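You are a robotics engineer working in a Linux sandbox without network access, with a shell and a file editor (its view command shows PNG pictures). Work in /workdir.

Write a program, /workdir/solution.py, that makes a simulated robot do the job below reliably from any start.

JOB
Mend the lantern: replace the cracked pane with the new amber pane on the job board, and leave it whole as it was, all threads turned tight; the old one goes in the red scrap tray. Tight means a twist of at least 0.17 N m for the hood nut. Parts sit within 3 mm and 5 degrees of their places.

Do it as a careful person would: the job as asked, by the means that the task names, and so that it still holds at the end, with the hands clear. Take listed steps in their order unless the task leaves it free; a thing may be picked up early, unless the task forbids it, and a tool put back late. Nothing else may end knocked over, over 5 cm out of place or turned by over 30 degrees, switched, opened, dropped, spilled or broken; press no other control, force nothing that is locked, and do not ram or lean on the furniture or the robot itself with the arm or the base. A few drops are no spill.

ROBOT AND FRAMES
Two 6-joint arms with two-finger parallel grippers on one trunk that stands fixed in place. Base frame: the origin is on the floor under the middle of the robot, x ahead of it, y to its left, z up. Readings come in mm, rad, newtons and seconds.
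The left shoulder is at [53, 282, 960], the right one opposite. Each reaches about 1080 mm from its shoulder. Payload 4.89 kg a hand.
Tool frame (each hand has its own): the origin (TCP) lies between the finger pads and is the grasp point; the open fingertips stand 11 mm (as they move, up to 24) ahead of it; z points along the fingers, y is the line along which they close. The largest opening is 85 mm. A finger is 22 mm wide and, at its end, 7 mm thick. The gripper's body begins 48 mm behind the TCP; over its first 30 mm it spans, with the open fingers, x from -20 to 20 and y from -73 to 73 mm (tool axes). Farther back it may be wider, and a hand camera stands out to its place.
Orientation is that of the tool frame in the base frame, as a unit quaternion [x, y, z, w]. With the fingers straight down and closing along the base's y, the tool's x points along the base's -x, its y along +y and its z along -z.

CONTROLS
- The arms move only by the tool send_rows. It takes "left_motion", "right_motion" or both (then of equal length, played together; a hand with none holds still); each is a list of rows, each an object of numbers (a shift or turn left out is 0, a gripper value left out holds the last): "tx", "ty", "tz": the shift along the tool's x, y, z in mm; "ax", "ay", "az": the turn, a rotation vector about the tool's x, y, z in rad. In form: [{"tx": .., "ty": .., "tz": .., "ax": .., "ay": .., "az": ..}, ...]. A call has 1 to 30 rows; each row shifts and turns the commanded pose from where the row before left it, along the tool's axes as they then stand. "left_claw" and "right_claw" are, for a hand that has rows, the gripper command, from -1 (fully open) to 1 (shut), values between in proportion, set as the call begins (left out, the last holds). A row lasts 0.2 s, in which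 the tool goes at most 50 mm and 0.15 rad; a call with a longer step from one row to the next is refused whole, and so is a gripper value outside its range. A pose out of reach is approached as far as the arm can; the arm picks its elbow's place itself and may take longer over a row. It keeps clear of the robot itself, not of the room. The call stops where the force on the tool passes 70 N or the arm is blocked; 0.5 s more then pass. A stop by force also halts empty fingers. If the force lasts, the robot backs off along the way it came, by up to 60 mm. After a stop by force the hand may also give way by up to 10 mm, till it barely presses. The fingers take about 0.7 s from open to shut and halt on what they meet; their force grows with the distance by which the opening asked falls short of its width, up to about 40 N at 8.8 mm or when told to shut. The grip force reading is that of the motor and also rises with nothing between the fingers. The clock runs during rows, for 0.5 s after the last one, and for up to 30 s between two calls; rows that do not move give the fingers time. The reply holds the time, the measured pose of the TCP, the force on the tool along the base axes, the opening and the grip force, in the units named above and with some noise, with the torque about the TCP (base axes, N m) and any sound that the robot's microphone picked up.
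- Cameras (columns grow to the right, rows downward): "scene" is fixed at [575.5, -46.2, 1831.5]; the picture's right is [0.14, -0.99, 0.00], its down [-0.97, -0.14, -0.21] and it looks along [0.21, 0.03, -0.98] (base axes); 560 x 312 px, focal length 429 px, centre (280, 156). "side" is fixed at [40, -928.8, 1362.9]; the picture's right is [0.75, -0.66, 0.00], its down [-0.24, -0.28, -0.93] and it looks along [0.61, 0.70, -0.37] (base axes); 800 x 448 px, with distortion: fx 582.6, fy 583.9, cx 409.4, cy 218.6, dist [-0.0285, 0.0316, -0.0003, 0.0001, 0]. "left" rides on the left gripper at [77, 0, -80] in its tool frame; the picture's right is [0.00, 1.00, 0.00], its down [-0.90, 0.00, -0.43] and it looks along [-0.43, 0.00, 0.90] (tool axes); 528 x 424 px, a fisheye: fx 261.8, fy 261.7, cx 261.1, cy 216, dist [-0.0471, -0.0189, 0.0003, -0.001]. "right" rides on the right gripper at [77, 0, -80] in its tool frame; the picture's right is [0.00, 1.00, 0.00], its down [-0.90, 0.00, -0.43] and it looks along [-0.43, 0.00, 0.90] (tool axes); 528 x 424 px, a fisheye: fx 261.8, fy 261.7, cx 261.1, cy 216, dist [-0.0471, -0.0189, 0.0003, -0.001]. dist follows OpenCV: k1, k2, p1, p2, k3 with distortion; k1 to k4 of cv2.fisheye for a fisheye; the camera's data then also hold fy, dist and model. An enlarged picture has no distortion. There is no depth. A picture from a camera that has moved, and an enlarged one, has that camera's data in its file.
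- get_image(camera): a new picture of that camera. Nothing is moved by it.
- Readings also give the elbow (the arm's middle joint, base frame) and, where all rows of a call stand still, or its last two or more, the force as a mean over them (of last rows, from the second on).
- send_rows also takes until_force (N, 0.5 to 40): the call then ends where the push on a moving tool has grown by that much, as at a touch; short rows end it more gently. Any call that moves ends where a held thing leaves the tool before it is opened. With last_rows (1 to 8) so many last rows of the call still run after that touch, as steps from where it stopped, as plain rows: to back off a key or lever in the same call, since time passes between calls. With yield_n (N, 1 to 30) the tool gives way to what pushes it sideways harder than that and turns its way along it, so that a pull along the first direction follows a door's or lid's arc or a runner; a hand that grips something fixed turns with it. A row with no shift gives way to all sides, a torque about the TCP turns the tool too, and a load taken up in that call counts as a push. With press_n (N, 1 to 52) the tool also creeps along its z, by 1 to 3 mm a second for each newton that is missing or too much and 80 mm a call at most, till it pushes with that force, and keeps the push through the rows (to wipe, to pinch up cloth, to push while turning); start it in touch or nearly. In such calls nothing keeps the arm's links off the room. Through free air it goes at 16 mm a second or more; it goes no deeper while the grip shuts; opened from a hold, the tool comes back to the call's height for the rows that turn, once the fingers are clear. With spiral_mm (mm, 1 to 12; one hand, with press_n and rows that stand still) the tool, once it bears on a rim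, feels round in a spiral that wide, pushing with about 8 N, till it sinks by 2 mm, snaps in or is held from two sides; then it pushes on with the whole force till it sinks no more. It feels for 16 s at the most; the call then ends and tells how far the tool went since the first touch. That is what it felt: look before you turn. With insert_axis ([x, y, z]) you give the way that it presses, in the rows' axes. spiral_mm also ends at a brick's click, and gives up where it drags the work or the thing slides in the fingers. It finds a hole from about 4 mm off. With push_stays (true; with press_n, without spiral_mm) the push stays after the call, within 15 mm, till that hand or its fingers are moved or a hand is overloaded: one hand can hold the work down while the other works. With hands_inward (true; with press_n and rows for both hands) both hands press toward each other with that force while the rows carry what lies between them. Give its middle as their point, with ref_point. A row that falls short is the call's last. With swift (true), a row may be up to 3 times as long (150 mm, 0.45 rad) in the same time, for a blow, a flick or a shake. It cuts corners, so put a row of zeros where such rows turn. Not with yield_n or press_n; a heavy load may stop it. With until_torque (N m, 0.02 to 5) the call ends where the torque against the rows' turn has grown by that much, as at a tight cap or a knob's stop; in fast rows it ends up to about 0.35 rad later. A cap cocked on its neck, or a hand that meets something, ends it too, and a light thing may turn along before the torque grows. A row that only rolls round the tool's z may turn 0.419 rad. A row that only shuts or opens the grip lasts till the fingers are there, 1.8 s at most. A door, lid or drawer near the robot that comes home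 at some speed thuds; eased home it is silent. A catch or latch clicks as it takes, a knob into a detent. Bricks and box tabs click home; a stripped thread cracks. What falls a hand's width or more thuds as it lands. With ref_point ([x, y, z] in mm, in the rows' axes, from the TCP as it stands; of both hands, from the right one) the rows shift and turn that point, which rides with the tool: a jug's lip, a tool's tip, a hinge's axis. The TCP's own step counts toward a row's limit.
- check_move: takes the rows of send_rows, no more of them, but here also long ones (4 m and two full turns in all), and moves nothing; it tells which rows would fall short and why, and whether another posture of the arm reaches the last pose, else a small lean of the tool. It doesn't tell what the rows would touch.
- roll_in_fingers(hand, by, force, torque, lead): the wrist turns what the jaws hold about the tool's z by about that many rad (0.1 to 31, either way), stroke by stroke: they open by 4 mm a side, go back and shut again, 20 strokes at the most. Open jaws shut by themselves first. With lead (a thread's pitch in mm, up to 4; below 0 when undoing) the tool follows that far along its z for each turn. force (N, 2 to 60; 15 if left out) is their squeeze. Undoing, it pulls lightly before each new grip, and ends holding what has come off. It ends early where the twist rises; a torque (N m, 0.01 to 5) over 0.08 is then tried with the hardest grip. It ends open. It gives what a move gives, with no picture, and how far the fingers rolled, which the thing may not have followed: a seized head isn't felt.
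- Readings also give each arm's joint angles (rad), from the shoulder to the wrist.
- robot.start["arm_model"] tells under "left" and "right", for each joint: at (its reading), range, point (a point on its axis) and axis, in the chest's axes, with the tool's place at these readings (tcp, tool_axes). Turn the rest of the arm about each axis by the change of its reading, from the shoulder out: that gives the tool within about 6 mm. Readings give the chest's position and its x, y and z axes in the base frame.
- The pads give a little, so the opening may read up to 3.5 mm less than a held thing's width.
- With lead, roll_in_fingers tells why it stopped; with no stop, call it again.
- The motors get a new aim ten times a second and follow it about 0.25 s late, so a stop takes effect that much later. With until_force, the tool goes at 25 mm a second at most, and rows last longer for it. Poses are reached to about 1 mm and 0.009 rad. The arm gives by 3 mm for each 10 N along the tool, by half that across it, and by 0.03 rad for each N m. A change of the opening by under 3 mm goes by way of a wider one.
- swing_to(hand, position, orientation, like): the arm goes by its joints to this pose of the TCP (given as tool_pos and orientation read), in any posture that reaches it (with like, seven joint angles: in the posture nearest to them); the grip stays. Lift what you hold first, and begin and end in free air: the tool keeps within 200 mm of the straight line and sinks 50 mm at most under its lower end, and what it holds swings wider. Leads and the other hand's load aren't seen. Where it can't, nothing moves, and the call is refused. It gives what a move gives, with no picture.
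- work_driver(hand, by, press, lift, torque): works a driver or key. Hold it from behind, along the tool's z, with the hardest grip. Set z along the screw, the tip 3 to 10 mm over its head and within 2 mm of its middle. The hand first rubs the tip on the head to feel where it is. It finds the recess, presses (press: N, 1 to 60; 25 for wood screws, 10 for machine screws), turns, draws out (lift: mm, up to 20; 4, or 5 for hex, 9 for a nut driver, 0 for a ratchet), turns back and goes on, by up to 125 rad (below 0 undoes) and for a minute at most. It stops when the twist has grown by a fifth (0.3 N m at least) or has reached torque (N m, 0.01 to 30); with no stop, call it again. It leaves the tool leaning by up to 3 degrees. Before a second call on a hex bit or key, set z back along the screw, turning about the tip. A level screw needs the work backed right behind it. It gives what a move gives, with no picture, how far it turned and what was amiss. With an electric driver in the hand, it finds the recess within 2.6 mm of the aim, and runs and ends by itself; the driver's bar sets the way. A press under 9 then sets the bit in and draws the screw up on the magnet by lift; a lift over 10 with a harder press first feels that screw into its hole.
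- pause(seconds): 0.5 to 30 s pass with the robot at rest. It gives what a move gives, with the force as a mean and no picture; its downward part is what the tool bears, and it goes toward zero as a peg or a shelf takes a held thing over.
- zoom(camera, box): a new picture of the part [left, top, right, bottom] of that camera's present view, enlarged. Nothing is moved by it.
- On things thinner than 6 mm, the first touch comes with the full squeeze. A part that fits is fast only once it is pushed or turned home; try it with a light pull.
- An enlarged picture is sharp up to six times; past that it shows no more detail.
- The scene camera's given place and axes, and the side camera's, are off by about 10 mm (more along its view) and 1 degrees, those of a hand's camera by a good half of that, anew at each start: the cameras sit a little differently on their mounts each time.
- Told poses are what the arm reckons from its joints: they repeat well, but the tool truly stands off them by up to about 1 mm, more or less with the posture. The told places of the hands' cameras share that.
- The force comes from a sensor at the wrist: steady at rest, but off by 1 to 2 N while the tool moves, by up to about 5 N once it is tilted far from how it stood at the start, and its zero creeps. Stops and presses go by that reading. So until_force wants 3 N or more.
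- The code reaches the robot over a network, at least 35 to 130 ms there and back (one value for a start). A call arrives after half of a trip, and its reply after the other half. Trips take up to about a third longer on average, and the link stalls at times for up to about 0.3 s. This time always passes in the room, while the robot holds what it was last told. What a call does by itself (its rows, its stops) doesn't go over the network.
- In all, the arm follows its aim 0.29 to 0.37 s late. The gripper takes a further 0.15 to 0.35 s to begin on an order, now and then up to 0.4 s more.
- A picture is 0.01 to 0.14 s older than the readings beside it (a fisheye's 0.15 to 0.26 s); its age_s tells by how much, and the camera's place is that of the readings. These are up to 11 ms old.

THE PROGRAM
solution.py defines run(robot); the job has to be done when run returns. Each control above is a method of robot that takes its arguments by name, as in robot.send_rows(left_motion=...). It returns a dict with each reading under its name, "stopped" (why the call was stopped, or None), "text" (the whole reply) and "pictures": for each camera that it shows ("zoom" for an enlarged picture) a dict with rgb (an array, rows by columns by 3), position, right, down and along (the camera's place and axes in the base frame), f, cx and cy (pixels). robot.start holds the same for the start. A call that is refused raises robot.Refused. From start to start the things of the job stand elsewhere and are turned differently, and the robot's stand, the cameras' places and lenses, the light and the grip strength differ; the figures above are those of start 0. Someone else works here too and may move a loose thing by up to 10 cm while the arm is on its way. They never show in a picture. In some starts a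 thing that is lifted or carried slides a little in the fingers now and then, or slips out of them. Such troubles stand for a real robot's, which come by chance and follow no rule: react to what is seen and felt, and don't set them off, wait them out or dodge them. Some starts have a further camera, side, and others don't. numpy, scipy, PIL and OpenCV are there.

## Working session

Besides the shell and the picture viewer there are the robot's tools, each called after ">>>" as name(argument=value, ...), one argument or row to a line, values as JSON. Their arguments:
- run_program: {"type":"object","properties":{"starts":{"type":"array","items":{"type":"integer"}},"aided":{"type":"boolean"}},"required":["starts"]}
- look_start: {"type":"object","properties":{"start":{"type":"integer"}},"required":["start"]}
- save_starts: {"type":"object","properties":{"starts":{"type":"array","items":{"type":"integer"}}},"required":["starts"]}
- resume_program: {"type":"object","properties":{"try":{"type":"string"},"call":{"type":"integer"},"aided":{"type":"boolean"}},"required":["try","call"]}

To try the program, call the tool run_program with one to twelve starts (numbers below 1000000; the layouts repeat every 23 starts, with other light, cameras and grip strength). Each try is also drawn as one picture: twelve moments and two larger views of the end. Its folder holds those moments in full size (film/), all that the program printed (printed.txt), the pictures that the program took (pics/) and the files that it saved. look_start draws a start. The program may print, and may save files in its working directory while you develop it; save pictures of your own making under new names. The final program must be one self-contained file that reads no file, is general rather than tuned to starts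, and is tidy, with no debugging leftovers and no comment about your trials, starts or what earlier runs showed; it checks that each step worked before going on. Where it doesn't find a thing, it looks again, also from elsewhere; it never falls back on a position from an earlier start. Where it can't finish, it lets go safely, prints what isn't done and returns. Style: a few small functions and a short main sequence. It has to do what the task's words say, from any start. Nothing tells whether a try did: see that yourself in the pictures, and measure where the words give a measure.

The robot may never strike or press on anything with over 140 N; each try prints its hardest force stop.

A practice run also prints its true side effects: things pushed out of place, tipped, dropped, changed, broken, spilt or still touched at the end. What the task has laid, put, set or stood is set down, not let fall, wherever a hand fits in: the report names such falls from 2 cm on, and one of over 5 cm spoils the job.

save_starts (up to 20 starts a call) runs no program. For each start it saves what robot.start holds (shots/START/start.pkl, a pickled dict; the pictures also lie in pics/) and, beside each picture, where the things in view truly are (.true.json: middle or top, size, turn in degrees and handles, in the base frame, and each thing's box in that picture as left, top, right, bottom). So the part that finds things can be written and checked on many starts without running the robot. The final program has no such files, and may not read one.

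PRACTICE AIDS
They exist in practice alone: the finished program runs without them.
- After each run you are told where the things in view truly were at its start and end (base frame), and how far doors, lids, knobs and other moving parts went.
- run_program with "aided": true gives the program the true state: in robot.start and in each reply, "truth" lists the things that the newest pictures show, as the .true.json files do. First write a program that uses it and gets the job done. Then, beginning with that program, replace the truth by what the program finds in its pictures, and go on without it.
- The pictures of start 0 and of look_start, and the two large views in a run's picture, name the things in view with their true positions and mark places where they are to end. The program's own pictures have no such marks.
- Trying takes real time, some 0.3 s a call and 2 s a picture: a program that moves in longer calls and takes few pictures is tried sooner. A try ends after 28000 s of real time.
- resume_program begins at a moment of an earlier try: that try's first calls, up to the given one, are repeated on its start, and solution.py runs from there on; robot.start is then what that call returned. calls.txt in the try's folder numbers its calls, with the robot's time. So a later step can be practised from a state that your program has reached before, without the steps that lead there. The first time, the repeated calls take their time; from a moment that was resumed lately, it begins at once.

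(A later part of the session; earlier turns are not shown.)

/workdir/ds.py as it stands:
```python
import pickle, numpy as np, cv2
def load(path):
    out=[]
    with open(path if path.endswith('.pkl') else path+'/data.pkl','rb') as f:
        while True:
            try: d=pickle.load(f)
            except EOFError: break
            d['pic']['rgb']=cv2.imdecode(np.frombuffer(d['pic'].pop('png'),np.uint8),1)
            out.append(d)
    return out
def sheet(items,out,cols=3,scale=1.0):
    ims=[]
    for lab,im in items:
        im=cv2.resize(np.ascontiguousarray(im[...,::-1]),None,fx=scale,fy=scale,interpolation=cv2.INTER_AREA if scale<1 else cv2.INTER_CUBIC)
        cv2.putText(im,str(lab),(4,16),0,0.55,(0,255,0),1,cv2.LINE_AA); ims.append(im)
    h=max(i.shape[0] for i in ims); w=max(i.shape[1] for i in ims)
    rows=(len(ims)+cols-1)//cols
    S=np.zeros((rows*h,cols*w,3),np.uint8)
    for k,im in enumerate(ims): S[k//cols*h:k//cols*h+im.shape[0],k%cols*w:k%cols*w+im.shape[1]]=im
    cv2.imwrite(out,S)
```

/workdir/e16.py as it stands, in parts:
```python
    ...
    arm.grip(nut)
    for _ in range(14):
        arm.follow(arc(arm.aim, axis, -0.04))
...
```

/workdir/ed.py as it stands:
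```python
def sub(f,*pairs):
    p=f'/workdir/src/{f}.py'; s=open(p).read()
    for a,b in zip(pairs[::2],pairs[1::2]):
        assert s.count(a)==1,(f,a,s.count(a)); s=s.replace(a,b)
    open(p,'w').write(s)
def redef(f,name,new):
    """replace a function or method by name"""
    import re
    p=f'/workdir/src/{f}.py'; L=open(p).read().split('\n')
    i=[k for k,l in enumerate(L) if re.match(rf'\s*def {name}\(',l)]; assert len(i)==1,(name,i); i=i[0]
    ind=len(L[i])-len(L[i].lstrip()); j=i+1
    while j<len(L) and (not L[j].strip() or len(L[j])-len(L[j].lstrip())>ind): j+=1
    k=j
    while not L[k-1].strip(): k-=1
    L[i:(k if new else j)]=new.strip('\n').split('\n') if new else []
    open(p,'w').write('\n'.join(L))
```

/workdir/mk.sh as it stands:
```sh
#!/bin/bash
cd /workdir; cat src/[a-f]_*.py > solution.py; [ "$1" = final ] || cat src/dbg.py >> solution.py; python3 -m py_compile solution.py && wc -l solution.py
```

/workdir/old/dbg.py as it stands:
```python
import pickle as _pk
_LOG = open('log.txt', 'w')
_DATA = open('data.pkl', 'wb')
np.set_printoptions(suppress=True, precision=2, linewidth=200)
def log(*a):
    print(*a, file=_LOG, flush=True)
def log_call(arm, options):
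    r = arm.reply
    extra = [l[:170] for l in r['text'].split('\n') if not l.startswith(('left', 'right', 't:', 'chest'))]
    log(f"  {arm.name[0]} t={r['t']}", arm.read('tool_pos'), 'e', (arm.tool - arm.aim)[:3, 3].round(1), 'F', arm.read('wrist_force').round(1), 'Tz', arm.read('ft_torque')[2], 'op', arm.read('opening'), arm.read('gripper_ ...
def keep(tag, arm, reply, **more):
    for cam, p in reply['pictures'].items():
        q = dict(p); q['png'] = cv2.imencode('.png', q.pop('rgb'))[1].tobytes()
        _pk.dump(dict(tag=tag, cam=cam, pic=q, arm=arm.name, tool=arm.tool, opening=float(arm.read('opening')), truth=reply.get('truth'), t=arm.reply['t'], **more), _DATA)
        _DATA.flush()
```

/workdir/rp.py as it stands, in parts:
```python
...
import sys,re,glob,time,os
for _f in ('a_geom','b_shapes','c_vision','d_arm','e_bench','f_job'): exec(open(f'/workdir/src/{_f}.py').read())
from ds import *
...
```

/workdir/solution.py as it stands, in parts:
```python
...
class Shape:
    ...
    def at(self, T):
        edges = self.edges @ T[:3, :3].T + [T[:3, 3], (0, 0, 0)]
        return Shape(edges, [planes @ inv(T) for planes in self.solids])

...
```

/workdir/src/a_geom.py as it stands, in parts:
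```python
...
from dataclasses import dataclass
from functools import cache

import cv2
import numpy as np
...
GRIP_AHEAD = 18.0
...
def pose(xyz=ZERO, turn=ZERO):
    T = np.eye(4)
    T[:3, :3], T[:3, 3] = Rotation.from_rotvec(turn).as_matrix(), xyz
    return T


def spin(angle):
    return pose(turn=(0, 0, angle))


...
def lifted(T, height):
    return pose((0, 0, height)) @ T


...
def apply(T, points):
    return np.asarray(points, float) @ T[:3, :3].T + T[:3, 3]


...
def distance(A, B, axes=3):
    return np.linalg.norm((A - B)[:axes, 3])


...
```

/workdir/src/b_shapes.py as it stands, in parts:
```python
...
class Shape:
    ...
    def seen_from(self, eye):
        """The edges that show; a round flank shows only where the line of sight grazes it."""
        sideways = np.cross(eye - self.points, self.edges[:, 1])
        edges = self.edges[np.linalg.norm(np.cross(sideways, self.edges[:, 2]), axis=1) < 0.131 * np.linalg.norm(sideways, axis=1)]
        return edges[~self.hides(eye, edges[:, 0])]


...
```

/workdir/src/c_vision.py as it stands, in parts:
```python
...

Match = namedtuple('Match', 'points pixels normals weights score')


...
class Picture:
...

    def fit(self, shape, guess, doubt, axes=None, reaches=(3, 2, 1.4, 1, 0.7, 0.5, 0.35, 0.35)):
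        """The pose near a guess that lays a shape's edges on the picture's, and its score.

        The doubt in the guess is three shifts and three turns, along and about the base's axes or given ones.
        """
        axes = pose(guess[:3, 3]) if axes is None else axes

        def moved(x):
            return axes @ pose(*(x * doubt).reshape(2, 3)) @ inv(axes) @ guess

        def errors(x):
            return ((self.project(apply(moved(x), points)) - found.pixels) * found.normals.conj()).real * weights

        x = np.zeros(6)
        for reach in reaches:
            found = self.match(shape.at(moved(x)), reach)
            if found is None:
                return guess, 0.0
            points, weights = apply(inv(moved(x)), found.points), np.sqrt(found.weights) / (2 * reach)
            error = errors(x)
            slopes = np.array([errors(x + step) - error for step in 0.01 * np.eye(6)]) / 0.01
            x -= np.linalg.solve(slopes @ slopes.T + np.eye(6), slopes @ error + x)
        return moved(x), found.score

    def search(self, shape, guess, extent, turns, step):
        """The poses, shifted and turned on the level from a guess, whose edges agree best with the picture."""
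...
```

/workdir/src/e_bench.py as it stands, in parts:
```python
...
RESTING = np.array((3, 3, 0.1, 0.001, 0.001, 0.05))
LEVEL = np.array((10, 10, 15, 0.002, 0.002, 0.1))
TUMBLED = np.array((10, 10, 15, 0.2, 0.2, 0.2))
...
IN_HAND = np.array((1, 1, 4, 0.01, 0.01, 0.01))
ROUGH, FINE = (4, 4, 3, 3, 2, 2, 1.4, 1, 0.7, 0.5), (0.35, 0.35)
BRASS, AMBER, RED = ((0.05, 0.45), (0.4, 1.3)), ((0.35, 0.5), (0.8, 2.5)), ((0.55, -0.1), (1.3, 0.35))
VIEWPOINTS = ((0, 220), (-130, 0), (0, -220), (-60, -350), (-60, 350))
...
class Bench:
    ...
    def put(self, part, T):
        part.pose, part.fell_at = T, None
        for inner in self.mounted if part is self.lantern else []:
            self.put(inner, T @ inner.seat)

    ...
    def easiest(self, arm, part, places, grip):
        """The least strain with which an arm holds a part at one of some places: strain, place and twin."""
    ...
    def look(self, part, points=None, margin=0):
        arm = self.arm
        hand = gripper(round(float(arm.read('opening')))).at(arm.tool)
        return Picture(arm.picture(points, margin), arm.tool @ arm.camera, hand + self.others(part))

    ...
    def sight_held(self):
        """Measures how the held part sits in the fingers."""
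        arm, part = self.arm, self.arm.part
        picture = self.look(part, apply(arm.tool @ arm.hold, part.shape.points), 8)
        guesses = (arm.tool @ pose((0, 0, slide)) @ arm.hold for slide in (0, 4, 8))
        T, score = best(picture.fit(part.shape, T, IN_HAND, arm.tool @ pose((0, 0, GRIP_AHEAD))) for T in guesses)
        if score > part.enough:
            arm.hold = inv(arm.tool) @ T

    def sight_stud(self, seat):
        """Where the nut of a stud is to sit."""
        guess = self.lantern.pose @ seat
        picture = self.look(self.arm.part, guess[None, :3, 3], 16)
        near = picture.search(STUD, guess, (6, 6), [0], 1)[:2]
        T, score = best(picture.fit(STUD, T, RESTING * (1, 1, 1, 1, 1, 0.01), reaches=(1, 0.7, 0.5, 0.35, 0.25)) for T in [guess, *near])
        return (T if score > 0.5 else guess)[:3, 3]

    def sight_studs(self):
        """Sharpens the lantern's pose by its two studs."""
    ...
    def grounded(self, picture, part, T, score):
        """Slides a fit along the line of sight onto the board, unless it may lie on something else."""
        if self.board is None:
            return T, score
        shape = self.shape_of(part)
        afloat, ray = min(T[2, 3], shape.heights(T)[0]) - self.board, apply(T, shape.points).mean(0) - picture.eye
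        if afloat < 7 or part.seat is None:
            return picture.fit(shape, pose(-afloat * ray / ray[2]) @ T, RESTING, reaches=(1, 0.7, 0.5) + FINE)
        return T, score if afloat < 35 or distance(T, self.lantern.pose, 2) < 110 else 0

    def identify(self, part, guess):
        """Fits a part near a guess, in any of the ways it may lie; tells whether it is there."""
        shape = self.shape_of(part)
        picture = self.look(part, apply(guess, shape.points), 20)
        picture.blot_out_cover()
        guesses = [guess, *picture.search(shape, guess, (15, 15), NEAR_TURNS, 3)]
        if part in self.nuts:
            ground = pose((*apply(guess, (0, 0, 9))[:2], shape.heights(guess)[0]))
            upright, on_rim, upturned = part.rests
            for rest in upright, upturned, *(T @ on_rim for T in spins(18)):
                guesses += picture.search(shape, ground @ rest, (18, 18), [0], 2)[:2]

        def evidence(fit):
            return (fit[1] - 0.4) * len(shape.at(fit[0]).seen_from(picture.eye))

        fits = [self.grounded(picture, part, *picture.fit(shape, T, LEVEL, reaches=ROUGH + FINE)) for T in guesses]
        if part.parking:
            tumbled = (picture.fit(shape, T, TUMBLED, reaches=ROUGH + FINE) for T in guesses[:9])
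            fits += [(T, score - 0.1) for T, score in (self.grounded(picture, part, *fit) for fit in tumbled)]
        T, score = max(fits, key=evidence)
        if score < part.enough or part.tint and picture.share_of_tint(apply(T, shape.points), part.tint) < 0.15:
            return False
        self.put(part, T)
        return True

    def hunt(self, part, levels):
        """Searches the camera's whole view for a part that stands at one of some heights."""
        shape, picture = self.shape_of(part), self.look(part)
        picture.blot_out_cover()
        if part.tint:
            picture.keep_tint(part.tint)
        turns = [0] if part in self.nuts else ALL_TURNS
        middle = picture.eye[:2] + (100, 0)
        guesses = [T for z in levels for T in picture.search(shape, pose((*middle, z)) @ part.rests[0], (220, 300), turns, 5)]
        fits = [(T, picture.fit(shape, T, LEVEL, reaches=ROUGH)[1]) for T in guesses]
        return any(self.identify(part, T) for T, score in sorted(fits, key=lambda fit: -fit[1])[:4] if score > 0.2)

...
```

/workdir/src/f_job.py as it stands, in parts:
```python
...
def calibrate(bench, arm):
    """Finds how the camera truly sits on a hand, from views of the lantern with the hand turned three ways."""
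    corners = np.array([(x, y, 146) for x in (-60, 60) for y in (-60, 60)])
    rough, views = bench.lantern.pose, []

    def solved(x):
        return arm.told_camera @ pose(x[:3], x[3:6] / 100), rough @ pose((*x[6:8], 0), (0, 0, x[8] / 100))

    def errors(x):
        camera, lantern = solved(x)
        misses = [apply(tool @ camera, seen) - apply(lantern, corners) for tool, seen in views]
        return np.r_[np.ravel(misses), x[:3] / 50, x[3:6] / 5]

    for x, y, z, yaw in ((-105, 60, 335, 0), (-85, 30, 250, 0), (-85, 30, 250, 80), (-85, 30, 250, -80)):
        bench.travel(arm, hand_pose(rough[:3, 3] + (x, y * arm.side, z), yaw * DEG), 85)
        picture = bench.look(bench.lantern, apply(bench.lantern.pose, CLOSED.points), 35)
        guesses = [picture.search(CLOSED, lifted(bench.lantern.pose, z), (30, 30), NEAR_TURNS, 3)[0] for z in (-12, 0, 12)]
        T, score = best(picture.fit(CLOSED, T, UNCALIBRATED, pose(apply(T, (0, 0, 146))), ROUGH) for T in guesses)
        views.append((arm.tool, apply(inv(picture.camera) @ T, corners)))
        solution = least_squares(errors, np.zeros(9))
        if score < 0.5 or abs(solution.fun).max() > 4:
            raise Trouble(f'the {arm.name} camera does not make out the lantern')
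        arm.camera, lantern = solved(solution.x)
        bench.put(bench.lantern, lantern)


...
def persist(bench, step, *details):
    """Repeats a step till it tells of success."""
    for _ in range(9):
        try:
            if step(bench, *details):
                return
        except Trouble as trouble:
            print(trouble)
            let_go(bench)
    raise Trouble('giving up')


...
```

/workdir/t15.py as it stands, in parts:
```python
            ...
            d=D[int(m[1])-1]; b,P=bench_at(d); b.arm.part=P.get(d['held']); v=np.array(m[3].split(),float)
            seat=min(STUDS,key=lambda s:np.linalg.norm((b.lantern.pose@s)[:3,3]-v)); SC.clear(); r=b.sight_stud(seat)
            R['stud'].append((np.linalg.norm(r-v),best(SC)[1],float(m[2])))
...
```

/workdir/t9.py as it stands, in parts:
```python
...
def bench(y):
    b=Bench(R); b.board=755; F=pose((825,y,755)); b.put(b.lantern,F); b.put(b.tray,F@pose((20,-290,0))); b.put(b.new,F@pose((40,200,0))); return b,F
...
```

View /workdir/v/a.png

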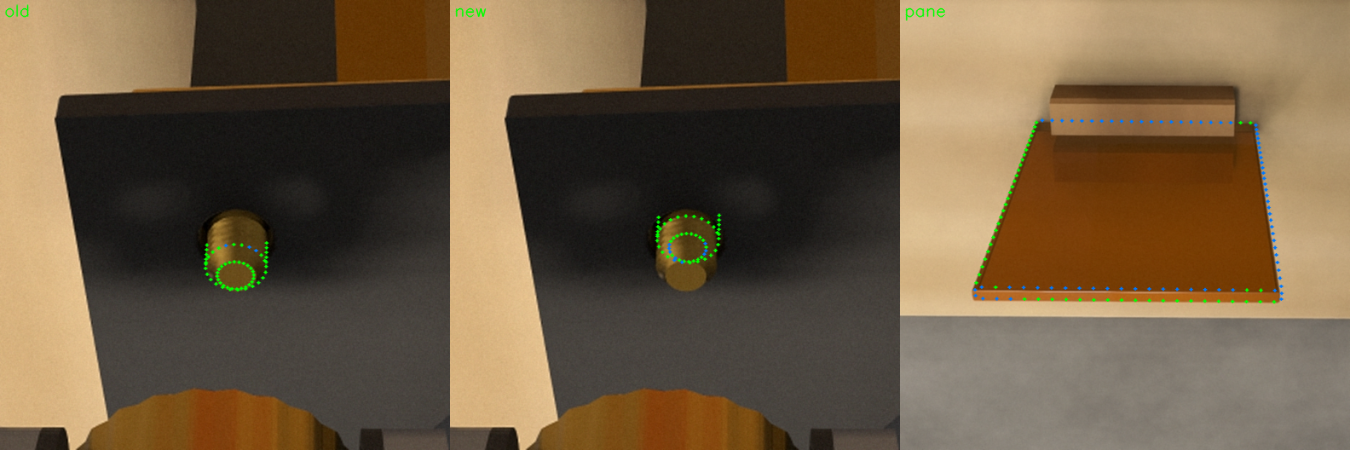

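```bash
cd /workdir; cat > e20.py <<'E'
from ed import *
redef('e_bench','sight_stud','''
    def sight_stud(self, seat):
        """Where the nut of a stud is to sit."""
        guess = self.lantern.pose @ seat
        picture = self.look(self.arm.part, guess[None, :3, 3], 16)
        fits = (picture.fit(STUD, T, RESTING, FINE) for T in [guess, *picture.search(STUD, guess, (6, 6), [0], 1)[:2]])
        T, score = max(fits, key=lambda fit: fit[1] - 0.03 * distance(fit[0], guess))
        return (T if score > 0.5 else guess)[:3, 3]
''')
sub('c_vision',"def fit(self, shape, guess, doubt, axes=None, reaches=(3, 2, 1.4, 1, 0.7, 0.5, 0.35, 0.35)):","def fit(self, shape, guess, doubt, reaches=MEDIUM, axes=None):",
"Match = namedtuple('Match', 'points pixels normals weights score')\n",
"""FINE = (1, 1, 0.7, 0.5, 0.35, 0.35)  # how many mm an edge may be off, round by round of a fit
MEDIUM = (3, 2, 1.4) + FINE[1:]
ROUGH = (4, 4, 3, 3, 2, 2, 1.4, 1, 0.7, 0.5)

Match = namedtuple('Match', 'points pixels normals weights score')
""")
sub('e_bench',"ROUGH, FINE = (4, 4, 3, 3, 2, 2, 1.4, 1, 0.7, 0.5), (0.35, 0.35)\n","",
"IN_HAND, arm.tool @ pose((0, 0, GRIP_AHEAD)))","IN_HAND, axes=arm.tool @ pose((0, 0, GRIP_AHEAD)))",
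"RESTING, reaches=(1, 0.7, 0.5) + FINE)","RESTING, FINE)",
"""        fits = [self.grounded(picture, part, *picture.fit(shape, T, LEVEL, reaches=ROUGH + FINE)) for T in guesses]
        if part.parking:
            tumbled = (picture.fit(shape, T, TUMBLED, reaches=ROUGH + FINE) for T in guesses[:9])
            fits += [(T, score - 0.1) for T, score in (self.grounded(picture, part, *fit) for fit in tumbled)]
        T, score = max(fits, key=evidence)
""","""        ways = [(LEVEL, FINE, 0), (LEVEL, ROUGH + FINE[-2:], 0)] + [(TUMBLED, ROUGH + FINE[-2:], 0.1)] * bool(part.parking)
        fits = []
        for (doubt, reaches, penalty), T in product(ways, guesses):
            T, score = self.grounded(picture, part, *picture.fit(shape, T, doubt, reaches))
            fits.append((T, score - penalty))
        T, score = max(fits, key=lambda fit: (fit[1] - 0.4) * len(shape.at(fit[0]).seen_from(picture.eye)))
""","""        def evidence(fit):
            return (fit[1] - 0.4) * len(shape.at(fit[0]).seen_from(picture.eye))

""","","LEVEL, reaches=ROUGH)","LEVEL, ROUGH)")
sub('a_geom','from functools import cache\n','from functools import cache\nfrom itertools import product\n')
sub('f_job',"UNCALIBRATED, pose(apply(T, (0, 0, 146))), ROUGH)","UNCALIBRATED, ROUGH, pose(apply(T, (0, 0, 146))))","for _ in range(9):","for _ in range(14):")
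E
python3 e20.py; (python3 t15.py > /tmp/c.txt; python3 rp.py '022_start4[0-7]' '' > /tmp/a.txt) &  python3 rp.py '021_*' '' > /tmp/b.txt; wait; cat /tmp/c.txt /tmp/a.txt /tmp/b.txt | grep -v tray; python3 rp.py 022_start48 nut 83 85 94 119 121 147 149 159 174 90 96 79
```

```text
sight 98 diff [0.06 0.12 0.34] new [0.71 0.73 0.82] old [0.71 0.73 0.82]
stud 94 diff [0.02 0.03 0.08] new [0.69 0.75 0.84] old [0.6  0.69 0.79]
held 22 diff [0.   0.03 0.16] new [0.79 0.79 0.82] old [0.79 0.79 0.81]
022_start40 8 new pane True 0.49 -> True 0.78 [865.1 299.6 755.7  -0.   -0.   -0.1] diff 1.7 tint [0.9] 0.2s
022_start42 8 new pane True 0.83 -> True 0.78 [864.8 200.  754.6  -0.   -0.    0.6] diff 1.9 tint [0.9] 0.2s
021_start0 41 cracked pane True 0.94 -> True 0.95 [ 842.8 -324.3  764.8  -69.1   69.4   69.4] diff 7.7 tint [0.8] 0.3s
021_start12 41 cracked pane True 0.96 -> True 0.95 [ 844.4 -373.6  766.3  -68.9   69.3   69.2] diff 8.1 tint [0.8] 0.2s
021_start6 21 far nut True 0.94 -> True 0.92 [ 711.8 -128.9  754.9    0.     0.    13.3] diff 5.4 tint [1.] 4.4s
022_start48 79 near nut True 0.79 -> True 0.79 [ 697.   -25.5  769.    -0.  -180.     0. ] diff 0.1 tint [0.8] 3.5s
022_start48 83 near nut False 0.41 -> True 0.79 [658.   15.7 767.2 -47.3  80.7  47.3] diff 0 tint [0.9] 3.6s
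022_start48 85 near nut False 0.71 -> False 0.68 [657.5  17.3 765.7 -47.   79.1  46.4] diff 0 tint [] 3.3s
022_start48 90 near nut True 0.78 -> True 0.80 [657.8  15.6 767.2 -47.   80.8  47. ] diff 0.1 tint [0.9] 3.3s
022_start48 94 near nut False 0.45 -> True 0.77 [ 712.9   58.3  767.2  126.6    1.5 -126.6] diff 0 tint [0.9] 2.8s
022_start48 96 near nut True 0.76 -> True 0.68 [ 714.3   61.   767.2 -126.9    0.8  126.9] diff 4.4 tint [0.7] 2.8s
022_start48 119 near nut False 0.48 -> True 0.80 [ 912.8 -186.8  767.2   95.1   48.1  -95.1] diff 0 tint [0.7] 2.6s
022_start48 121 near nut False 0.6 -> False 0.63 [ 960.7 -233.1  901.6   -3.1   -2.8    0.1] diff 0 tint [] 1.9s
022_start48 147 near nut False 0.51 -> True 0.82 [ 912.6 -186.7  767.2   94.8   48.3  -94.8] diff 0 tint [0.7] 2.6s
022_start48 149 near nut False 0.6 -> False 0.63 [ 930.5 -207.5  906.2   65.2   69.7  -67.6] diff 0 tint [] 1.9s
022_start48 159 near nut False 0.71 -> False 0.68 [737.  136.4 900.8 -18.7  88.6  18. ] diff 0 tint [] 1.9s
022_start48 174 near nut False 0.54 -> True 0.80 [ 913.2 -187.4  767.2   98.4   44.5  -98.4] diff 0 tint [0.7] 2.6s
```

```bash
cd /workdir; cat t10.py; sed -n 1,30p t9.py
```

```text
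from t9 import *
for y in (-50,100):
  for k in (0,1):
    b,F=bench(y); n=b.nuts[k]; b.mounted.remove(n); x0,y0,_=n.parking
    spots=[F@pose((x0+dx,y0+dy,0)) for dx,dy in ((0,0),(-28,0),(0,28),(0,-28),(28,0),(-24,24))]
    for at,a in (((-100,70),0),((-90,-100),1),((30,-120),2)):
      for rest in n.rests[1:]:
        b.put(n,F@pose((*at,0),(0,0,a))@rest); L=f'{y} {k} {at}'; t=time.time()
        for it in range(4):
            r=way_to_park(b,n,spots)
            if not r: L+=' none'; break
            L+=f" | {r.arm.name[0]} {[(round(yaw_of(T@r.grip)/DEG),round(np.arccos(min(1,-(T@r.grip)[2,2]))/DEG)) for T in (r.start,r.goal)]} {r.goal[:3,2].round()}"; b.put(n,r.goal)
            if r.goal[2,2]>0.9: break
        print(L,f'{time.time()-t:.0f}s')
from vt import *
for _f in ('d_arm','e_bench','f_job'): exec(open(f'/workdir/src/{_f}.py').read())
class R: start=pickle.load(open('shots/0/start.pkl','rb'))
def rep(b,p,goals,lab=''):
    t=time.time(); r=b.plan(p,p.pose,goals)
    print('  ',lab,p.name,r and (r[0].name,*[(round(yaw_of(T@r[1])/DEG),round(np.arccos(min(1,-(T@r[1])[2,2]))/DEG)) for T in (r.start,r.goal)],apply(r[1],(0,0,18)).round(0)),f'{time.time()-t:.1f}s'); return r
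def bench(y):
    b=Bench(R); b.board=755; F=pose((825,y,755)); b.put(b.lantern,F); b.put(b.tray,F@pose((20,-290,0))); b.put(b.new,F@pose((40,200,0))); return b,F
if __name__=='__main__':
  for y in (-50,0,50,100):
    print(y); b,F=bench(y)
    for n in b.nuts:
        s=stroke_at(b,n.pose[:3,3]); print('  ',s.arm.name,s.yaw/DEG,s.half/DEG); b.mounted.remove(n); b.put(n,F@pose((*n.parking[:2],0)))
    for p in (b.hood,b.keeper):
        r=rep(b,p,[F@pose((*p.parking[:2],0))@T for T in spins(4)]); b.mounted.remove(p); b.put(p,r.goal)
    r=rep(b,b.old,[b.tray.pose@T@pose((-75,0,5))@pitch(30*DEG) for T in spins(4)[1::2]]); print(show(r.goal)); b.mounted.remove(b.old); b.put(b.old,r.goal@pitch(60*DEG))
    for p in (b.new,b.keeper,b.hood):
        rep(b,p,[F@p.seat]); b.mounted.append(p); b.put(p,F@p.seat)
    for n in b.nuts:
        s=stroke_at(b,(F@n.seat)[:3,3]); e=b.easiest(s.arm,n,[n.pose],s.grip); print('  ',e[0],yaw_of(e[2])/DEG)
    continue
    n=b.nuts[0]; spot=F@pose((-140,10,0))
    for at in ((-140,10),(-82,0),(-90,80),(0,85),(20,-90),(100,100)):
      for k,rest in enumerate(n.rests):
        b.put(n,F@pose((*at,0),(0,0,0.5))@rest)
        choices=[]
        for g in n.rests: choices.append([G for T in spins(4) for G in [spot@T@g] if not choices or b.plan(n,G,choices[-1])])
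        for j,goals in enumerate(choices):
            if b.plan(n,n.pose,goals): rep(b,n,goals,f'{at} {k}->{j} {[len(c) for c in choices]}'); break
        else: print('  ',at,k,'none')
```

```bash
cd /workdir; cat > t17.py <<'E'
from t9 import *
y=int(sys.argv[1]); b,F=bench(y); n=b.nuts[0]; b.mounted.remove(n); b.new.pose=None
def can(T):
    b.put(n,T)
    return any(b.easiest(a,n,[T],g)[0]<np.inf for a in b.arms for g in n.grips)
for x in range(945,630,-30):
    L=''
    for rest in (n.rests[0],n.rests[1],spin(np.pi/2)@n.rests[1],n.rests[2]):
        for dy in range(390,-391,-30):
            T=pose((x,y+dy,755))@rest
            if abs(x-825)<78 and abs(dy)<78: L+='L'; continue
            if abs(x-845)<88 and abs(dy+290)<98:
                if abs(x-845)>59 or abs(dy+290)>69: L+='T'; continue
                T=lifted(T,4)
            L+='.' if can(T) else '#'
        L+='   '
    print(x,L)
E
time (python3 t17.py 0 > /tmp/a.txt & python3 t17.py 100 > /tmp/b.txt; wait); cat /tmp/a.txt; echo; cat /tmp/b.txt
```

```text
945 ............###............   ###########################   ............###.....#######   ...........#######...#..##.   
915 ...........#####....TTTTTT.   .......#############TTTTTT#   ...........#####....TTTTTT.   ...........######...TTTTTT.   
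885 ...........LLLLL....T....T.   ..........#LLLLL#..#T#...T.   ...........LLLLL....T####T.   ...........LLLLL#...T....T.   
855 ...........LLLLL....T....T.   ..........#LLLLL#..#T#...T.   ...........LLLLL....T....T.   ...........LLLLL#...T....T.   
825 ...........LLLLL....T....T.   ..........#LLLLL#..#T#...T.   ...........LLLLL....T....T.   ...........LLLLL#...T....T.   
795 ...........LLLLL....T#...T.   ..........#LLLLL#..#T#...T.   ...........LLLLL....T####T.   ...........LLLLL#...T#...T.   
765 ...........LLLLL....TTTTTT.   ..........#LLLLL#..#TTTTTT#   ...........LLLLL....TTTTTT.   ...........LLLLL....TTTTTT.   
735 ...........................   ...........#####...........   ...........#####...........   ...........................   
705 ...........................   ...........................   ...........................   ...........................   
675 ...........................   ...........................   ...........................   ...........................   
645 ...........................   ...........................   ...........................   ...........................   

945 ............####...........   ###########################   ............###############   ...........#######...#..##.   
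915 ...........#####....TTTTTT.   ...........#########TTTTTT#   ...........#####....TTTTTT.   ...........######...TTTTTT.   
885 ...........LLLLL....T....T.   ..........#LLLLL####T#...T.   ...........LLLLL....T####T.   ...........LLLLL#..#T#...T.   
855 ...........LLLLL....T....T.   ..........#LLLLL#..#T#...T.   ...........LLLLL....T....T.   ...........LLLLL#...T....T.   
825 ...........LLLLL....T....T.   ..........#LLLLL#..#T#...T.   ...........LLLLL....T....T.   ...........LLLLL#...T....T.   
795 ...........LLLLL....T#...T.   ..........#LLLLL#..#T#...T.   ...........LLLLL....T####T.   ...........LLLLL#...T#...T.   
765 ...........LLLLL....TTTTTT.   ..........#LLLLL#..#TTTTTT#   ...........LLLLL....TTTTTT.   ...........LLLLL....TTTTTT.   
735 ...........................   ...........#####...........   ...........#####...........   ...........................   
705 ...........................   ...........................   ...........................   ...........................   
675 ...........................   ...........................   ...........................   ...........................   
645 ...........................   ...........................   ...........................   ...........................   
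real	0m36.692s
user	0m52.532s
sys	0m0.582s
```

```bash
cd /workdir; ./mk.sh
```

```text
1172 solution.py
```

>>> run_program(
  starts=[56,57,58,59,60,61,62,63,64,65,66,67],
)

```text
start 56: the program ran to its end; ended at 843 s after 385 calls; force stops 0; side effects: none; picture: runs/023_start56/film.png
truly, at the start (base frame, mm): amber pane middle [865.0, 200.0, 812.0], turned -90.0 degrees; amber pane middle [825.0, -50.0, 828.0], turned 0.0 degrees; amber pane middle [825.0, 50.0, 828.0], turned 0.0 degrees; brass keeper middle [825.0, 0.0, 892.0], turned -90.0 degrees; lantern hood middle [825.0, 0.0, 923.0], turned -90.0 degrees; hood nut middle [775.0, 50.0, 908.0], turned -90.0 degrees; hood nut middle [875.0, -50.0, 908.0], turned -90.0 degrees; cracked pane middle [775.0, 0.0, 828.0], turned -90.0 degrees; red scrap tray top [845.0, -290.0, 759.0], turned -90.0 degrees; scrap tray middle [845.0, -290.0, 770.0], turned -90.0 degrees; lantern frame middle [824.0, 0.0, 830.0], turned -90.0 degrees; job board middle [795.0, 0.0, 755.0], turned -90.0 degrees
truly, at the end (base frame, mm): amber pane middle [776.0, 0.0, 828.0], turned -90.0 degrees; amber pane middle [825.0, -51.0, 828.0], turned 0.0 degrees; amber pane middle [876.0, -1.0, 828.0], turned -90.0 degrees; amber pane middle [826.0, 49.0, 828.0], turned 0.0 degrees; brass keeper middle [826.0, 0.0, 892.0], turned -90.0 degrees; lantern hood middle [826.0, -1.0, 923.0], turned -91.0 degrees; hood nut middle [776.0, 50.0, 908.0], turned -66.0 degrees; hood nut middle [875.0, -51.0, 908.0], turned -9.0 degrees; cracked pane middle [848.0, -315.0, 761.0], turned -180.0 degrees; red scrap tray top [845.0, -290.0, 759.0], turned -90.0 degrees; scrap tray middle [845.0, -290.0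, 770.0], turned -90.0 degrees
twist 0.28
twist 0.26
The lantern is mended.
t 842.7 pics 79 cpu 62

start 57: the program ran to its end; ended at 865 s after 414 calls; force stops 0; side effects: none; picture: runs/023_start57/film.png
truly, at the start (base frame, mm): amber pane middle [865.0, 200.0, 812.0], turned -90.0 degrees; amber pane middle [825.0, -50.0, 828.0], turned 0.0 degrees; amber pane middle [825.0, 50.0, 828.0], turned 0.0 degrees; brass keeper middle [825.0, 0.0, 892.0], turned -90.0 degrees; lantern hood middle [825.0, 0.0, 923.0], turned -90.0 degrees; hood nut middle [775.0, 50.0, 908.0], turned -90.0 degrees; hood nut middle [875.0, -50.0, 908.0], turned -90.0 degrees; cracked pane middle [775.0, 0.0, 828.0], turned -90.0 degrees; red scrap tray top [845.0, -290.0, 759.0], turned -90.0 degrees; lantern frame middle [824.0, 0.0, 830.0], turned -90.0 degrees
truly, at the end (base frame, mm): amber pane middle [775.0, -1.0, 828.0], turned -91.0 degrees; amber pane middle [825.0, -52.0, 828.0], turned -1.0 degrees; amber pane middle [875.0, -2.0, 828.0], turned -90.0 degrees; amber pane middle [825.0, 48.0, 828.0], turned -1.0 degrees; brass keeper middle [826.0, -2.0, 892.0], turned -91.0 degrees; lantern hood middle [825.0, -2.0, 923.0], turned -90.0 degrees; hood nut middle [775.0, 49.0, 908.0], turned -80.0 degrees; hood nut middle [875.0, -52.0, 908.0], turned 3.0 degrees; cracked pane middle [845.0, -315.0, 761.0], turned 180.0 degrees; red scrap tray top [845.0, -291.0, 759.0], turned -90.0 degrees; scrap tray middle [845.0, -291.0, 770.0], turned -90.0 degrees
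twist 0.25
twist 0.26
The lantern is mended.
t 864.8 pics 82 cpu 63

start 58: the program ran to its end; ended at 866 s after 390 calls; force stops 0; side effects: none; picture: runs/023_start58/film.png
truly, at the start (base frame, mm): amber pane middle [865.0, 200.0, 812.0], turned -90.0 degrees; amber pane middle [825.0, -50.0, 828.0], turned 0.0 degrees; amber pane middle [825.0, 50.0, 828.0], turned 0.0 degrees; brass keeper middle [825.0, 0.0, 892.0], turned -90.0 degrees; lantern hood middle [825.0, 0.0, 923.0], turned -90.0 degrees; hood nut middle [775.0, 50.0, 908.0], turned -90.0 degrees; hood nut middle [875.0, -50.0, 908.0], turned -90.0 degrees; cracked pane middle [775.0, 0.0, 828.0], turned -90.0 degrees; red scrap tray top [845.0, -290.0, 759.0], turned -90.0 degrees
truly, at the end (base frame, mm): amber pane middle [775.0, -2.0, 828.0], turned -91.0 degrees; amber pane middle [825.0, -52.0, 828.0], turned -1.0 degrees; amber pane middle [875.0, -3.0, 828.0], turned -91.0 degrees; amber pane middle [826.0, 48.0, 828.0], turned -1.0 degrees; brass keeper middle [825.0, -2.0, 892.0], turned -91.0 degrees; lantern hood middle [826.0, -2.0, 923.0], turned -91.0 degrees; hood nut middle [776.0, 48.0, 908.0], turned -64.0 degrees; hood nut middle [875.0, -53.0, 908.0], turned 3.0 degrees; cracked pane middle [846.0, -315.0, 761.0], turned 180.0 degrees; red scrap tray top [845.0, -290.0, 759.0], turned -90.0 degrees; scrap tray middle [845.0, -290.0, 770.0], turned -90.0 degrees
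twist 0.27
twist 0.26
The lantern is mended.
t 865.8 pics 79 cpu 64

start 59: the program ran to its end; ended at 829 s after 390 calls; force stops 0; side effects: none; picture: runs/023_start59/film.png
truly, at the start (base frame, mm): amber pane middle [865.0, 200.0, 812.0], turned -90.0 degrees; amber pane middle [825.0, -50.0, 828.0], turned 0.0 degrees; amber pane middle [825.0, 50.0, 828.0], turned 0.0 degrees; brass keeper middle [825.0, 0.0, 892.0], turned -90.0 degrees; lantern hood middle [825.0, 0.0, 923.0], turned -90.0 degrees; hood nut middle [775.0, 50.0, 908.0], turned -90.0 degrees; hood nut middle [875.0, -50.0, 908.0], turned -90.0 degrees; cracked pane middle [775.0, 0.0, 828.0], turned -90.0 degrees; red scrap tray top [845.0, -290.0, 759.0], turned -90.0 degrees
truly, at the end (base frame, mm): amber pane middle [775.0, -1.0, 828.0], turned -90.0 degrees; amber pane middle [825.0, -51.0, 828.0], turned 0.0 degrees; amber pane middle [875.0, -1.0, 828.0], turned -90.0 degrees; amber pane middle [825.0, 49.0, 828.0], turned 0.0 degrees; brass keeper middle [825.0, -1.0, 892.0], turned -90.0 degrees; lantern hood middle [825.0, -2.0, 923.0], turned -90.0 degrees; hood nut middle [774.0, 48.0, 908.0], turned -66.0 degrees; hood nut middle [875.0, -51.0, 908.0], turned 4.0 degrees; cracked pane middle [844.0, -315.0, 761.0], turned 179.0 degrees; red scrap tray top [845.0, -291.0, 759.0], turned -90.0 degrees; scrap tray middle [845.0, -291.0, 770.0], turned -90.0 degrees
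twist 0.26
twist 0.25
The lantern is mended.
t 828.8 pics 79 cpu 63

start 60: the program ran to its end; ended at 892 s after 409 calls; force stops 0; side effects: none; picture: runs/023_start60/film.png
truly, at the start (base frame, mm): amber pane middle [865.0, 200.0, 812.0], turned -90.0 degrees; amber pane middle [825.0, -50.0, 828.0], turned 0.0 degrees; amber pane middle [825.0, 50.0, 828.0], turned 0.0 degrees; brass keeper middle [825.0, 0.0, 892.0], turned -90.0 degrees; lantern hood middle [825.0, 0.0, 923.0], turned -90.0 degrees; hood nut middle [775.0, 50.0, 908.0], turned -90.0 degrees; hood nut middle [875.0, -50.0, 908.0], turned -90.0 degrees; cracked pane middle [775.0, 0.0, 828.0], turned -90.0 degrees; red scrap tray top [845.0, -290.0, 759.0], turned -90.0 degrees
truly, at the end (base frame, mm): amber pane middle [775.0, 0.0, 828.0], turned -90.0 degrees; amber pane middle [825.0, -51.0, 828.0], turned 0.0 degrees; amber pane middle [825.0, 49.0, 828.0], turned 0.0 degrees; brass keeper middle [826.0, -1.0, 892.0], turned -90.0 degrees; lantern hood middle [826.0, -2.0, 923.0], turned -90.0 degrees; hood nut middle [775.0, 49.0, 908.0], turned -46.0 degrees; hood nut middle [875.0, -52.0, 908.0], turned 0.0 degrees; cracked pane middle [846.0, -314.0, 761.0], turned -180.0 degrees; red scrap tray top [845.0, -290.0, 759.0], turned -90.0 degrees; scrap tray middle [845.0, -290.0, 770.0], turned -90.0 degrees
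the fingers missed the near nut
twist 0.27
twist 0.25
The lantern is mended.
t 891.8 pics 83 cpu 68

start 61: the program ran to its end; ended at 833 s after 383 calls; force stops 0; side effects: none; picture: runs/023_start61/film.png
truly, at the start (base frame, mm): amber pane middle [865.0, 150.0, 812.0], turned -90.0 degrees; amber pane middle [825.0, -100.0, 828.0], turned 0.0 degrees; amber pane middle [825.0, 0.0, 828.0], turned 0.0 degrees; brass keeper middle [825.0, -50.0, 892.0], turned -90.0 degrees; lantern hood middle [825.0, -50.0, 923.0], turned -90.0 degrees; hood nut middle [775.0, 0.0, 908.0], turned -90.0 degrees; hood nut middle [875.0, -100.0, 908.0], turned -90.0 degrees; cracked pane middle [775.0, -50.0, 828.0], turned -90.0 degrees; red scrap tray top [845.0, -340.0, 759.0], turned -90.0 degrees; scrap tray middle [845.0, -340.0, 770.0], turned -90.0 degrees
truly, at the end (base frame, mm): amber pane middle [776.0, -49.0, 828.0], turned -90.0 degrees; amber pane middle [825.0, -99.0, 828.0], turned 0.0 degrees; amber pane middle [875.0, -49.0, 828.0], turned -90.0 degrees; amber pane middle [825.0, 1.0, 828.0], turned 0.0 degrees; brass keeper middle [825.0, -49.0, 892.0], turned -90.0 degrees; lantern hood middle [826.0, -49.0, 923.0], turned -90.0 degrees; hood nut middle [775.0, 1.0, 908.0], turned -52.0 degrees; hood nut middle [875.0, -99.0, 908.0], turned 2.0 degrees; cracked pane middle [846.0, -364.0, 761.0], turned 180.0 degrees; red scrap tray top [845.0, -340.0, 759.0], turned -90.0 degrees; scrap tray middle [845.0, -340.0, 770.0], turned -90.0 degrees
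twist 0.28
twist 0.25
The lantern is mended.
t 833.4 pics 78 cpu 60

start 62: the program ran to its end; ended at 703 s after 364 calls; force stops 0; side effects: none; picture: runs/023_start62/film.png
truly, at the start (base frame, mm): amber pane middle [865.0, 250.0, 812.0], turned -90.0 degrees; amber pane middle [825.0, 0.0, 828.0], turned 0.0 degrees; amber pane middle [825.0, 100.0, 828.0], turned 0.0 degrees; brass keeper middle [825.0, 50.0, 892.0], turned -90.0 degrees; lantern hood middle [825.0, 50.0, 923.0], turned -90.0 degrees; hood nut middle [775.0, 100.0, 908.0], turned -90.0 degrees; hood nut middle [875.0, 0.0, 908.0], turned -90.0 degrees; cracked pane middle [775.0, 50.0, 828.0], turned -90.0 degrees; red scrap tray top [845.0, -240.0, 759.0], turned -90.0 degrees; scrap tray middle [845.0, -240.0, 770.0], turned -90.0 degrees
truly, at the end (base frame, mm): amber pane middle [865.0, 250.0, 812.0], turned -90.0 degrees; amber pane middle [824.0, -1.0, 828.0], turned 0.0 degrees; amber pane middle [874.0, 49.0, 828.0], turned -90.0 degrees; amber pane middle [824.0, 99.0, 828.0], turned 0.0 degrees; brass keeper middle [706.0, 198.0, 760.0], turned -90.0 degrees; lantern hood middle [708.0, 365.0, 781.0], turned -90.0 degrees; hood nut middle [695.0, 79.0, 762.0], turned 176.0 degrees; hood nut middle [712.0, -81.0, 762.0], turned -155.0 degrees; cracked pane middle [808.0, 37.0, 889.0], turned -156.0 degrees; red scrap tray top [845.0, -241.0, 759.0], turned -90.0 degrees; scrap tray middle [845.0, -241.0, 770.0], turned -90.0 degrees; lantern frame middle [823.0, 49.0, 830.0], turned -90.0 degrees; lantern leaflet middle [1140.0, -165.0, 873.0], turned -77.0 degrees; job board middle [795.0, 50.0, 755.0], turned -90.0 degrees
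the right hand met something on its way down
the right hand met something on its way down
no hand can get at the cracked pane
no hand can get at the cracked pane
cannot find the cracked pane
cannot find the cracked pane
no hand can get at the cracked pane
cannot find the cracked pane
cannot find the cracked pane
no hand can get at the cracked pane
no hand can get at the cracked pane
no hand can get at the cracked pane
no hand can get at the cracked pane
no hand can get at the cracked pane
no hand can get at the cracked pane
giving up; not done: scrap cracked pane, fit_in new pane, fit_in keeper, fit_in hood, screw_on near nut, screw_on far nut
t 702.5 pics 120 cpu 116

start 63: the program ran to its end; ended at 844 s after 380 calls; force stops 0; side effects: none; picture: runs/023_start63/film.png
truly, at the start (base frame, mm): amber pane middle [865.0, 300.0, 812.0], turned -90.0 degrees; amber pane middle [825.0, 50.0, 828.0], turned 0.0 degrees; amber pane middle [825.0, 150.0, 828.0], turned 0.0 degrees; brass keeper middle [825.0, 100.0, 892.0], turned -90.0 degrees; lantern hood middle [825.0, 100.0, 923.0], turned -90.0 degrees; hood nut middle [775.0, 150.0, 908.0], turned -90.0 degrees; hood nut middle [875.0, 50.0, 908.0], turned -90.0 degrees; cracked pane middle [775.0, 100.0, 828.0], turned -90.0 degrees; red scrap tray top [845.0, -190.0, 759.0], turned -90.0 degrees
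truly, at the end (base frame, mm): amber pane middle [776.0, 100.0, 828.0], turned -91.0 degrees; amber pane middle [825.0, 50.0, 828.0], turned -1.0 degrees; amber pane middle [875.0, 99.0, 828.0], turned -91.0 degrees; amber pane middle [826.0, 150.0, 828.0], turned -1.0 degrees; brass keeper middle [825.0, 99.0, 892.0], turned -90.0 degrees; lantern hood middle [826.0, 99.0, 923.0], turned -91.0 degrees; hood nut middle [776.0, 150.0, 908.0], turned -58.0 degrees; hood nut middle [875.0, 49.0, 908.0], turned 0.0 degrees; cracked pane middle [848.0, -165.0, 761.0], turned -180.0 degrees; red scrap tray top [845.0, -190.0, 759.0], turned -90.0 degrees
twist 0.25
twist 0.27
The lantern is mended.
t 844.2 pics 79 cpu 63

start 64: the program ran to its end; ended at 828 s after 390 calls; force stops 0; side effects: none; picture: runs/023_start64/film.png
truly, at the start (base frame, mm): amber pane middle [865.0, 150.0, 812.0], turned -90.0 degrees; amber pane middle [825.0, -100.0, 828.0], turned 0.0 degrees; amber pane middle [825.0, 0.0, 828.0], turned 0.0 degrees; brass keeper middle [825.0, -50.0, 892.0], turned -90.0 degrees; lantern hood middle [825.0, -50.0, 923.0], turned -90.0 degrees; hood nut middle [775.0, 0.0, 908.0], turned -90.0 degrees; hood nut middle [875.0, -100.0, 908.0], turned -90.0 degrees; cracked pane middle [775.0, -50.0, 828.0], turned -90.0 degrees; red scrap tray top [845.0, -340.0, 759.0], turned -90.0 degrees; scrap tray middle [845.0, -340.0, 770.0], turned -90.0 degrees
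truly, at the end (base frame, mm): amber pane middle [775.0, -49.0, 828.0], turned -91.0 degrees; amber pane middle [824.0, -100.0, 828.0], turned 0.0 degrees; amber pane middle [875.0, -50.0, 828.0], turned -90.0 degrees; amber pane middle [825.0, 0.0, 828.0], turned 0.0 degrees; brass keeper middle [824.0, -50.0, 892.0], turned -91.0 degrees; lantern hood middle [825.0, -50.0, 923.0], turned -91.0 degrees; hood nut middle [775.0, 0.0, 908.0], turned -58.0 degrees; hood nut middle [874.0, -100.0, 908.0], turned 12.0 degrees; cracked pane middle [846.0, -365.0, 761.0], turned 180.0 degrees; red scrap tray top [845.0, -341.0, 759.0], turned -90.0 degrees; scrap tray middle [845.0, -341.0, 770.0], turned -90.0 degrees
twist 0.27
twist 0.26
The lantern is mended.
t 827.9 pics 81 cpu 61

start 65: the program ran to its end; ended at 842 s after 390 calls; force stops 0; side effects: none; picture: runs/023_start65/film.png
truly, at the start (base frame, mm): amber pane middle [865.0, 200.0, 812.0], turned -90.0 degrees; amber pane middle [825.0, -50.0, 828.0], turned 0.0 degrees; amber pane middle [825.0, 50.0, 828.0], turned 0.0 degrees; brass keeper middle [825.0, 0.0, 892.0], turned -90.0 degrees; lantern hood middle [825.0, 0.0, 923.0], turned -90.0 degrees; hood nut middle [775.0, 50.0, 908.0], turned -90.0 degrees; hood nut middle [875.0, -50.0, 908.0], turned -90.0 degrees; cracked pane middle [775.0, 0.0, 828.0], turned -90.0 degrees; red scrap tray top [845.0, -290.0, 759.0], turned -90.0 degrees; scrap tray middle [845.0, -290.0, 770.0], turned -90.0 degrees
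truly, at the end (base frame, mm): amber pane middle [776.0, -1.0, 828.0], turned -90.0 degrees; amber pane middle [827.0, -51.0, 828.0], turned 0.0 degrees; amber pane middle [826.0, 49.0, 828.0], turned 0.0 degrees; brass keeper middle [827.0, -1.0, 892.0], turned -90.0 degrees; lantern hood middle [827.0, -2.0, 923.0], turned -90.0 degrees; hood nut middle [776.0, 49.0, 908.0], turned -69.0 degrees; hood nut middle [876.0, -51.0, 908.0], turned 6.0 degrees; cracked pane middle [848.0, -315.0, 761.0], turned -179.0 degrees; red scrap tray top [845.0, -291.0, 759.0], turned -90.0 degrees; scrap tray middle [845.0, -291.0, 770.0], turned -90.0 degrees
twist 0.28
twist 0.27
The lantern is mended.
t 842.3 pics 80 cpu 64

start 66: the program ran to its end; ended at 858 s after 402 calls; force stops 0; side effects: none; picture: runs/023_start66/film.png
truly, at the start (base frame, mm): amber pane middle [865.0, 300.0, 812.0], turned -90.0 degrees; amber pane middle [825.0, 50.0, 828.0], turned 0.0 degrees; amber pane middle [825.0, 150.0, 828.0], turned 0.0 degrees; brass keeper middle [825.0, 100.0, 892.0], turned -90.0 degrees; lantern hood middle [825.0, 100.0, 923.0], turned -90.0 degrees; hood nut middle [775.0, 150.0, 908.0], turned -90.0 degrees; hood nut middle [875.0, 50.0, 908.0], turned -90.0 degrees; cracked pane middle [775.0, 100.0, 828.0], turned -90.0 degrees; red scrap tray top [845.0, -190.0, 759.0], turned -90.0 degrees
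truly, at the end (base frame, mm): amber pane middle [774.0, 101.0, 828.0], turned -90.0 degrees; amber pane middle [824.0, 51.0, 828.0], turned 0.0 degrees; amber pane middle [874.0, 100.0, 828.0], turned -91.0 degrees; amber pane middle [824.0, 151.0, 828.0], turned -1.0 degrees; brass keeper middle [825.0, 101.0, 892.0], turned -91.0 degrees; lantern hood middle [824.0, 101.0, 923.0], turned -91.0 degrees; hood nut middle [774.0, 151.0, 908.0], turned -57.0 degrees; hood nut middle [873.0, 50.0, 908.0], turned 10.0 degrees; cracked pane middle [848.0, -214.0, 761.0], turned 180.0 degrees; red scrap tray top [845.0, -190.0, 759.0], turned -90.0 degrees
twist 0.26
twist 0.28
The lantern is mended.
t 857.9 pics 82 cpu 63

start 67: the program ran to its end; ended at 825 s after 387 calls; force stops 0; side effects: none; picture: runs/023_start67/film.png
truly, at the start (base frame, mm): amber pane middle [865.0, 200.0, 812.0], turned -90.0 degrees; amber pane middle [825.0, -50.0, 828.0], turned 0.0 degrees; amber pane middle [825.0, 50.0, 828.0], turned 0.0 degrees; brass keeper middle [825.0, 0.0, 892.0], turned -90.0 degrees; lantern hood middle [825.0, 0.0, 923.0], turned -90.0 degrees; hood nut middle [775.0, 50.0, 908.0], turned -90.0 degrees; hood nut middle [875.0, -50.0, 908.0], turned -90.0 degrees; cracked pane middle [775.0, 0.0, 828.0], turned -90.0 degrees; red scrap tray top [845.0, -290.0, 759.0], turned -90.0 degrees
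truly, at the end (base frame, mm): amber pane middle [776.0, -2.0, 828.0], turned -90.0 degrees; amber pane middle [825.0, -52.0, 828.0], turned 0.0 degrees; amber pane middle [876.0, -2.0, 828.0], turned -90.0 degrees; amber pane middle [826.0, 48.0, 828.0], turned 0.0 degrees; brass keeper middle [826.0, -2.0, 892.0], turned -90.0 degrees; lantern hood middle [827.0, -1.0, 923.0], turned -90.0 degrees; hood nut middle [776.0, 49.0, 908.0], turned -67.0 degrees; hood nut middle [876.0, -52.0, 908.0], turned 2.0 degrees; cracked pane middle [845.0, -315.0, 761.0], turned 180.0 degrees; red scrap tray top [845.0, -291.0, 759.0], turned -90.0 degrees; scrap tray middle [845.0, -291.0, 770.0], turned -90.0 degrees
twist 0.27
twist 0.26
The lantern is mended.
t 825.0 pics 78 cpu 60
```

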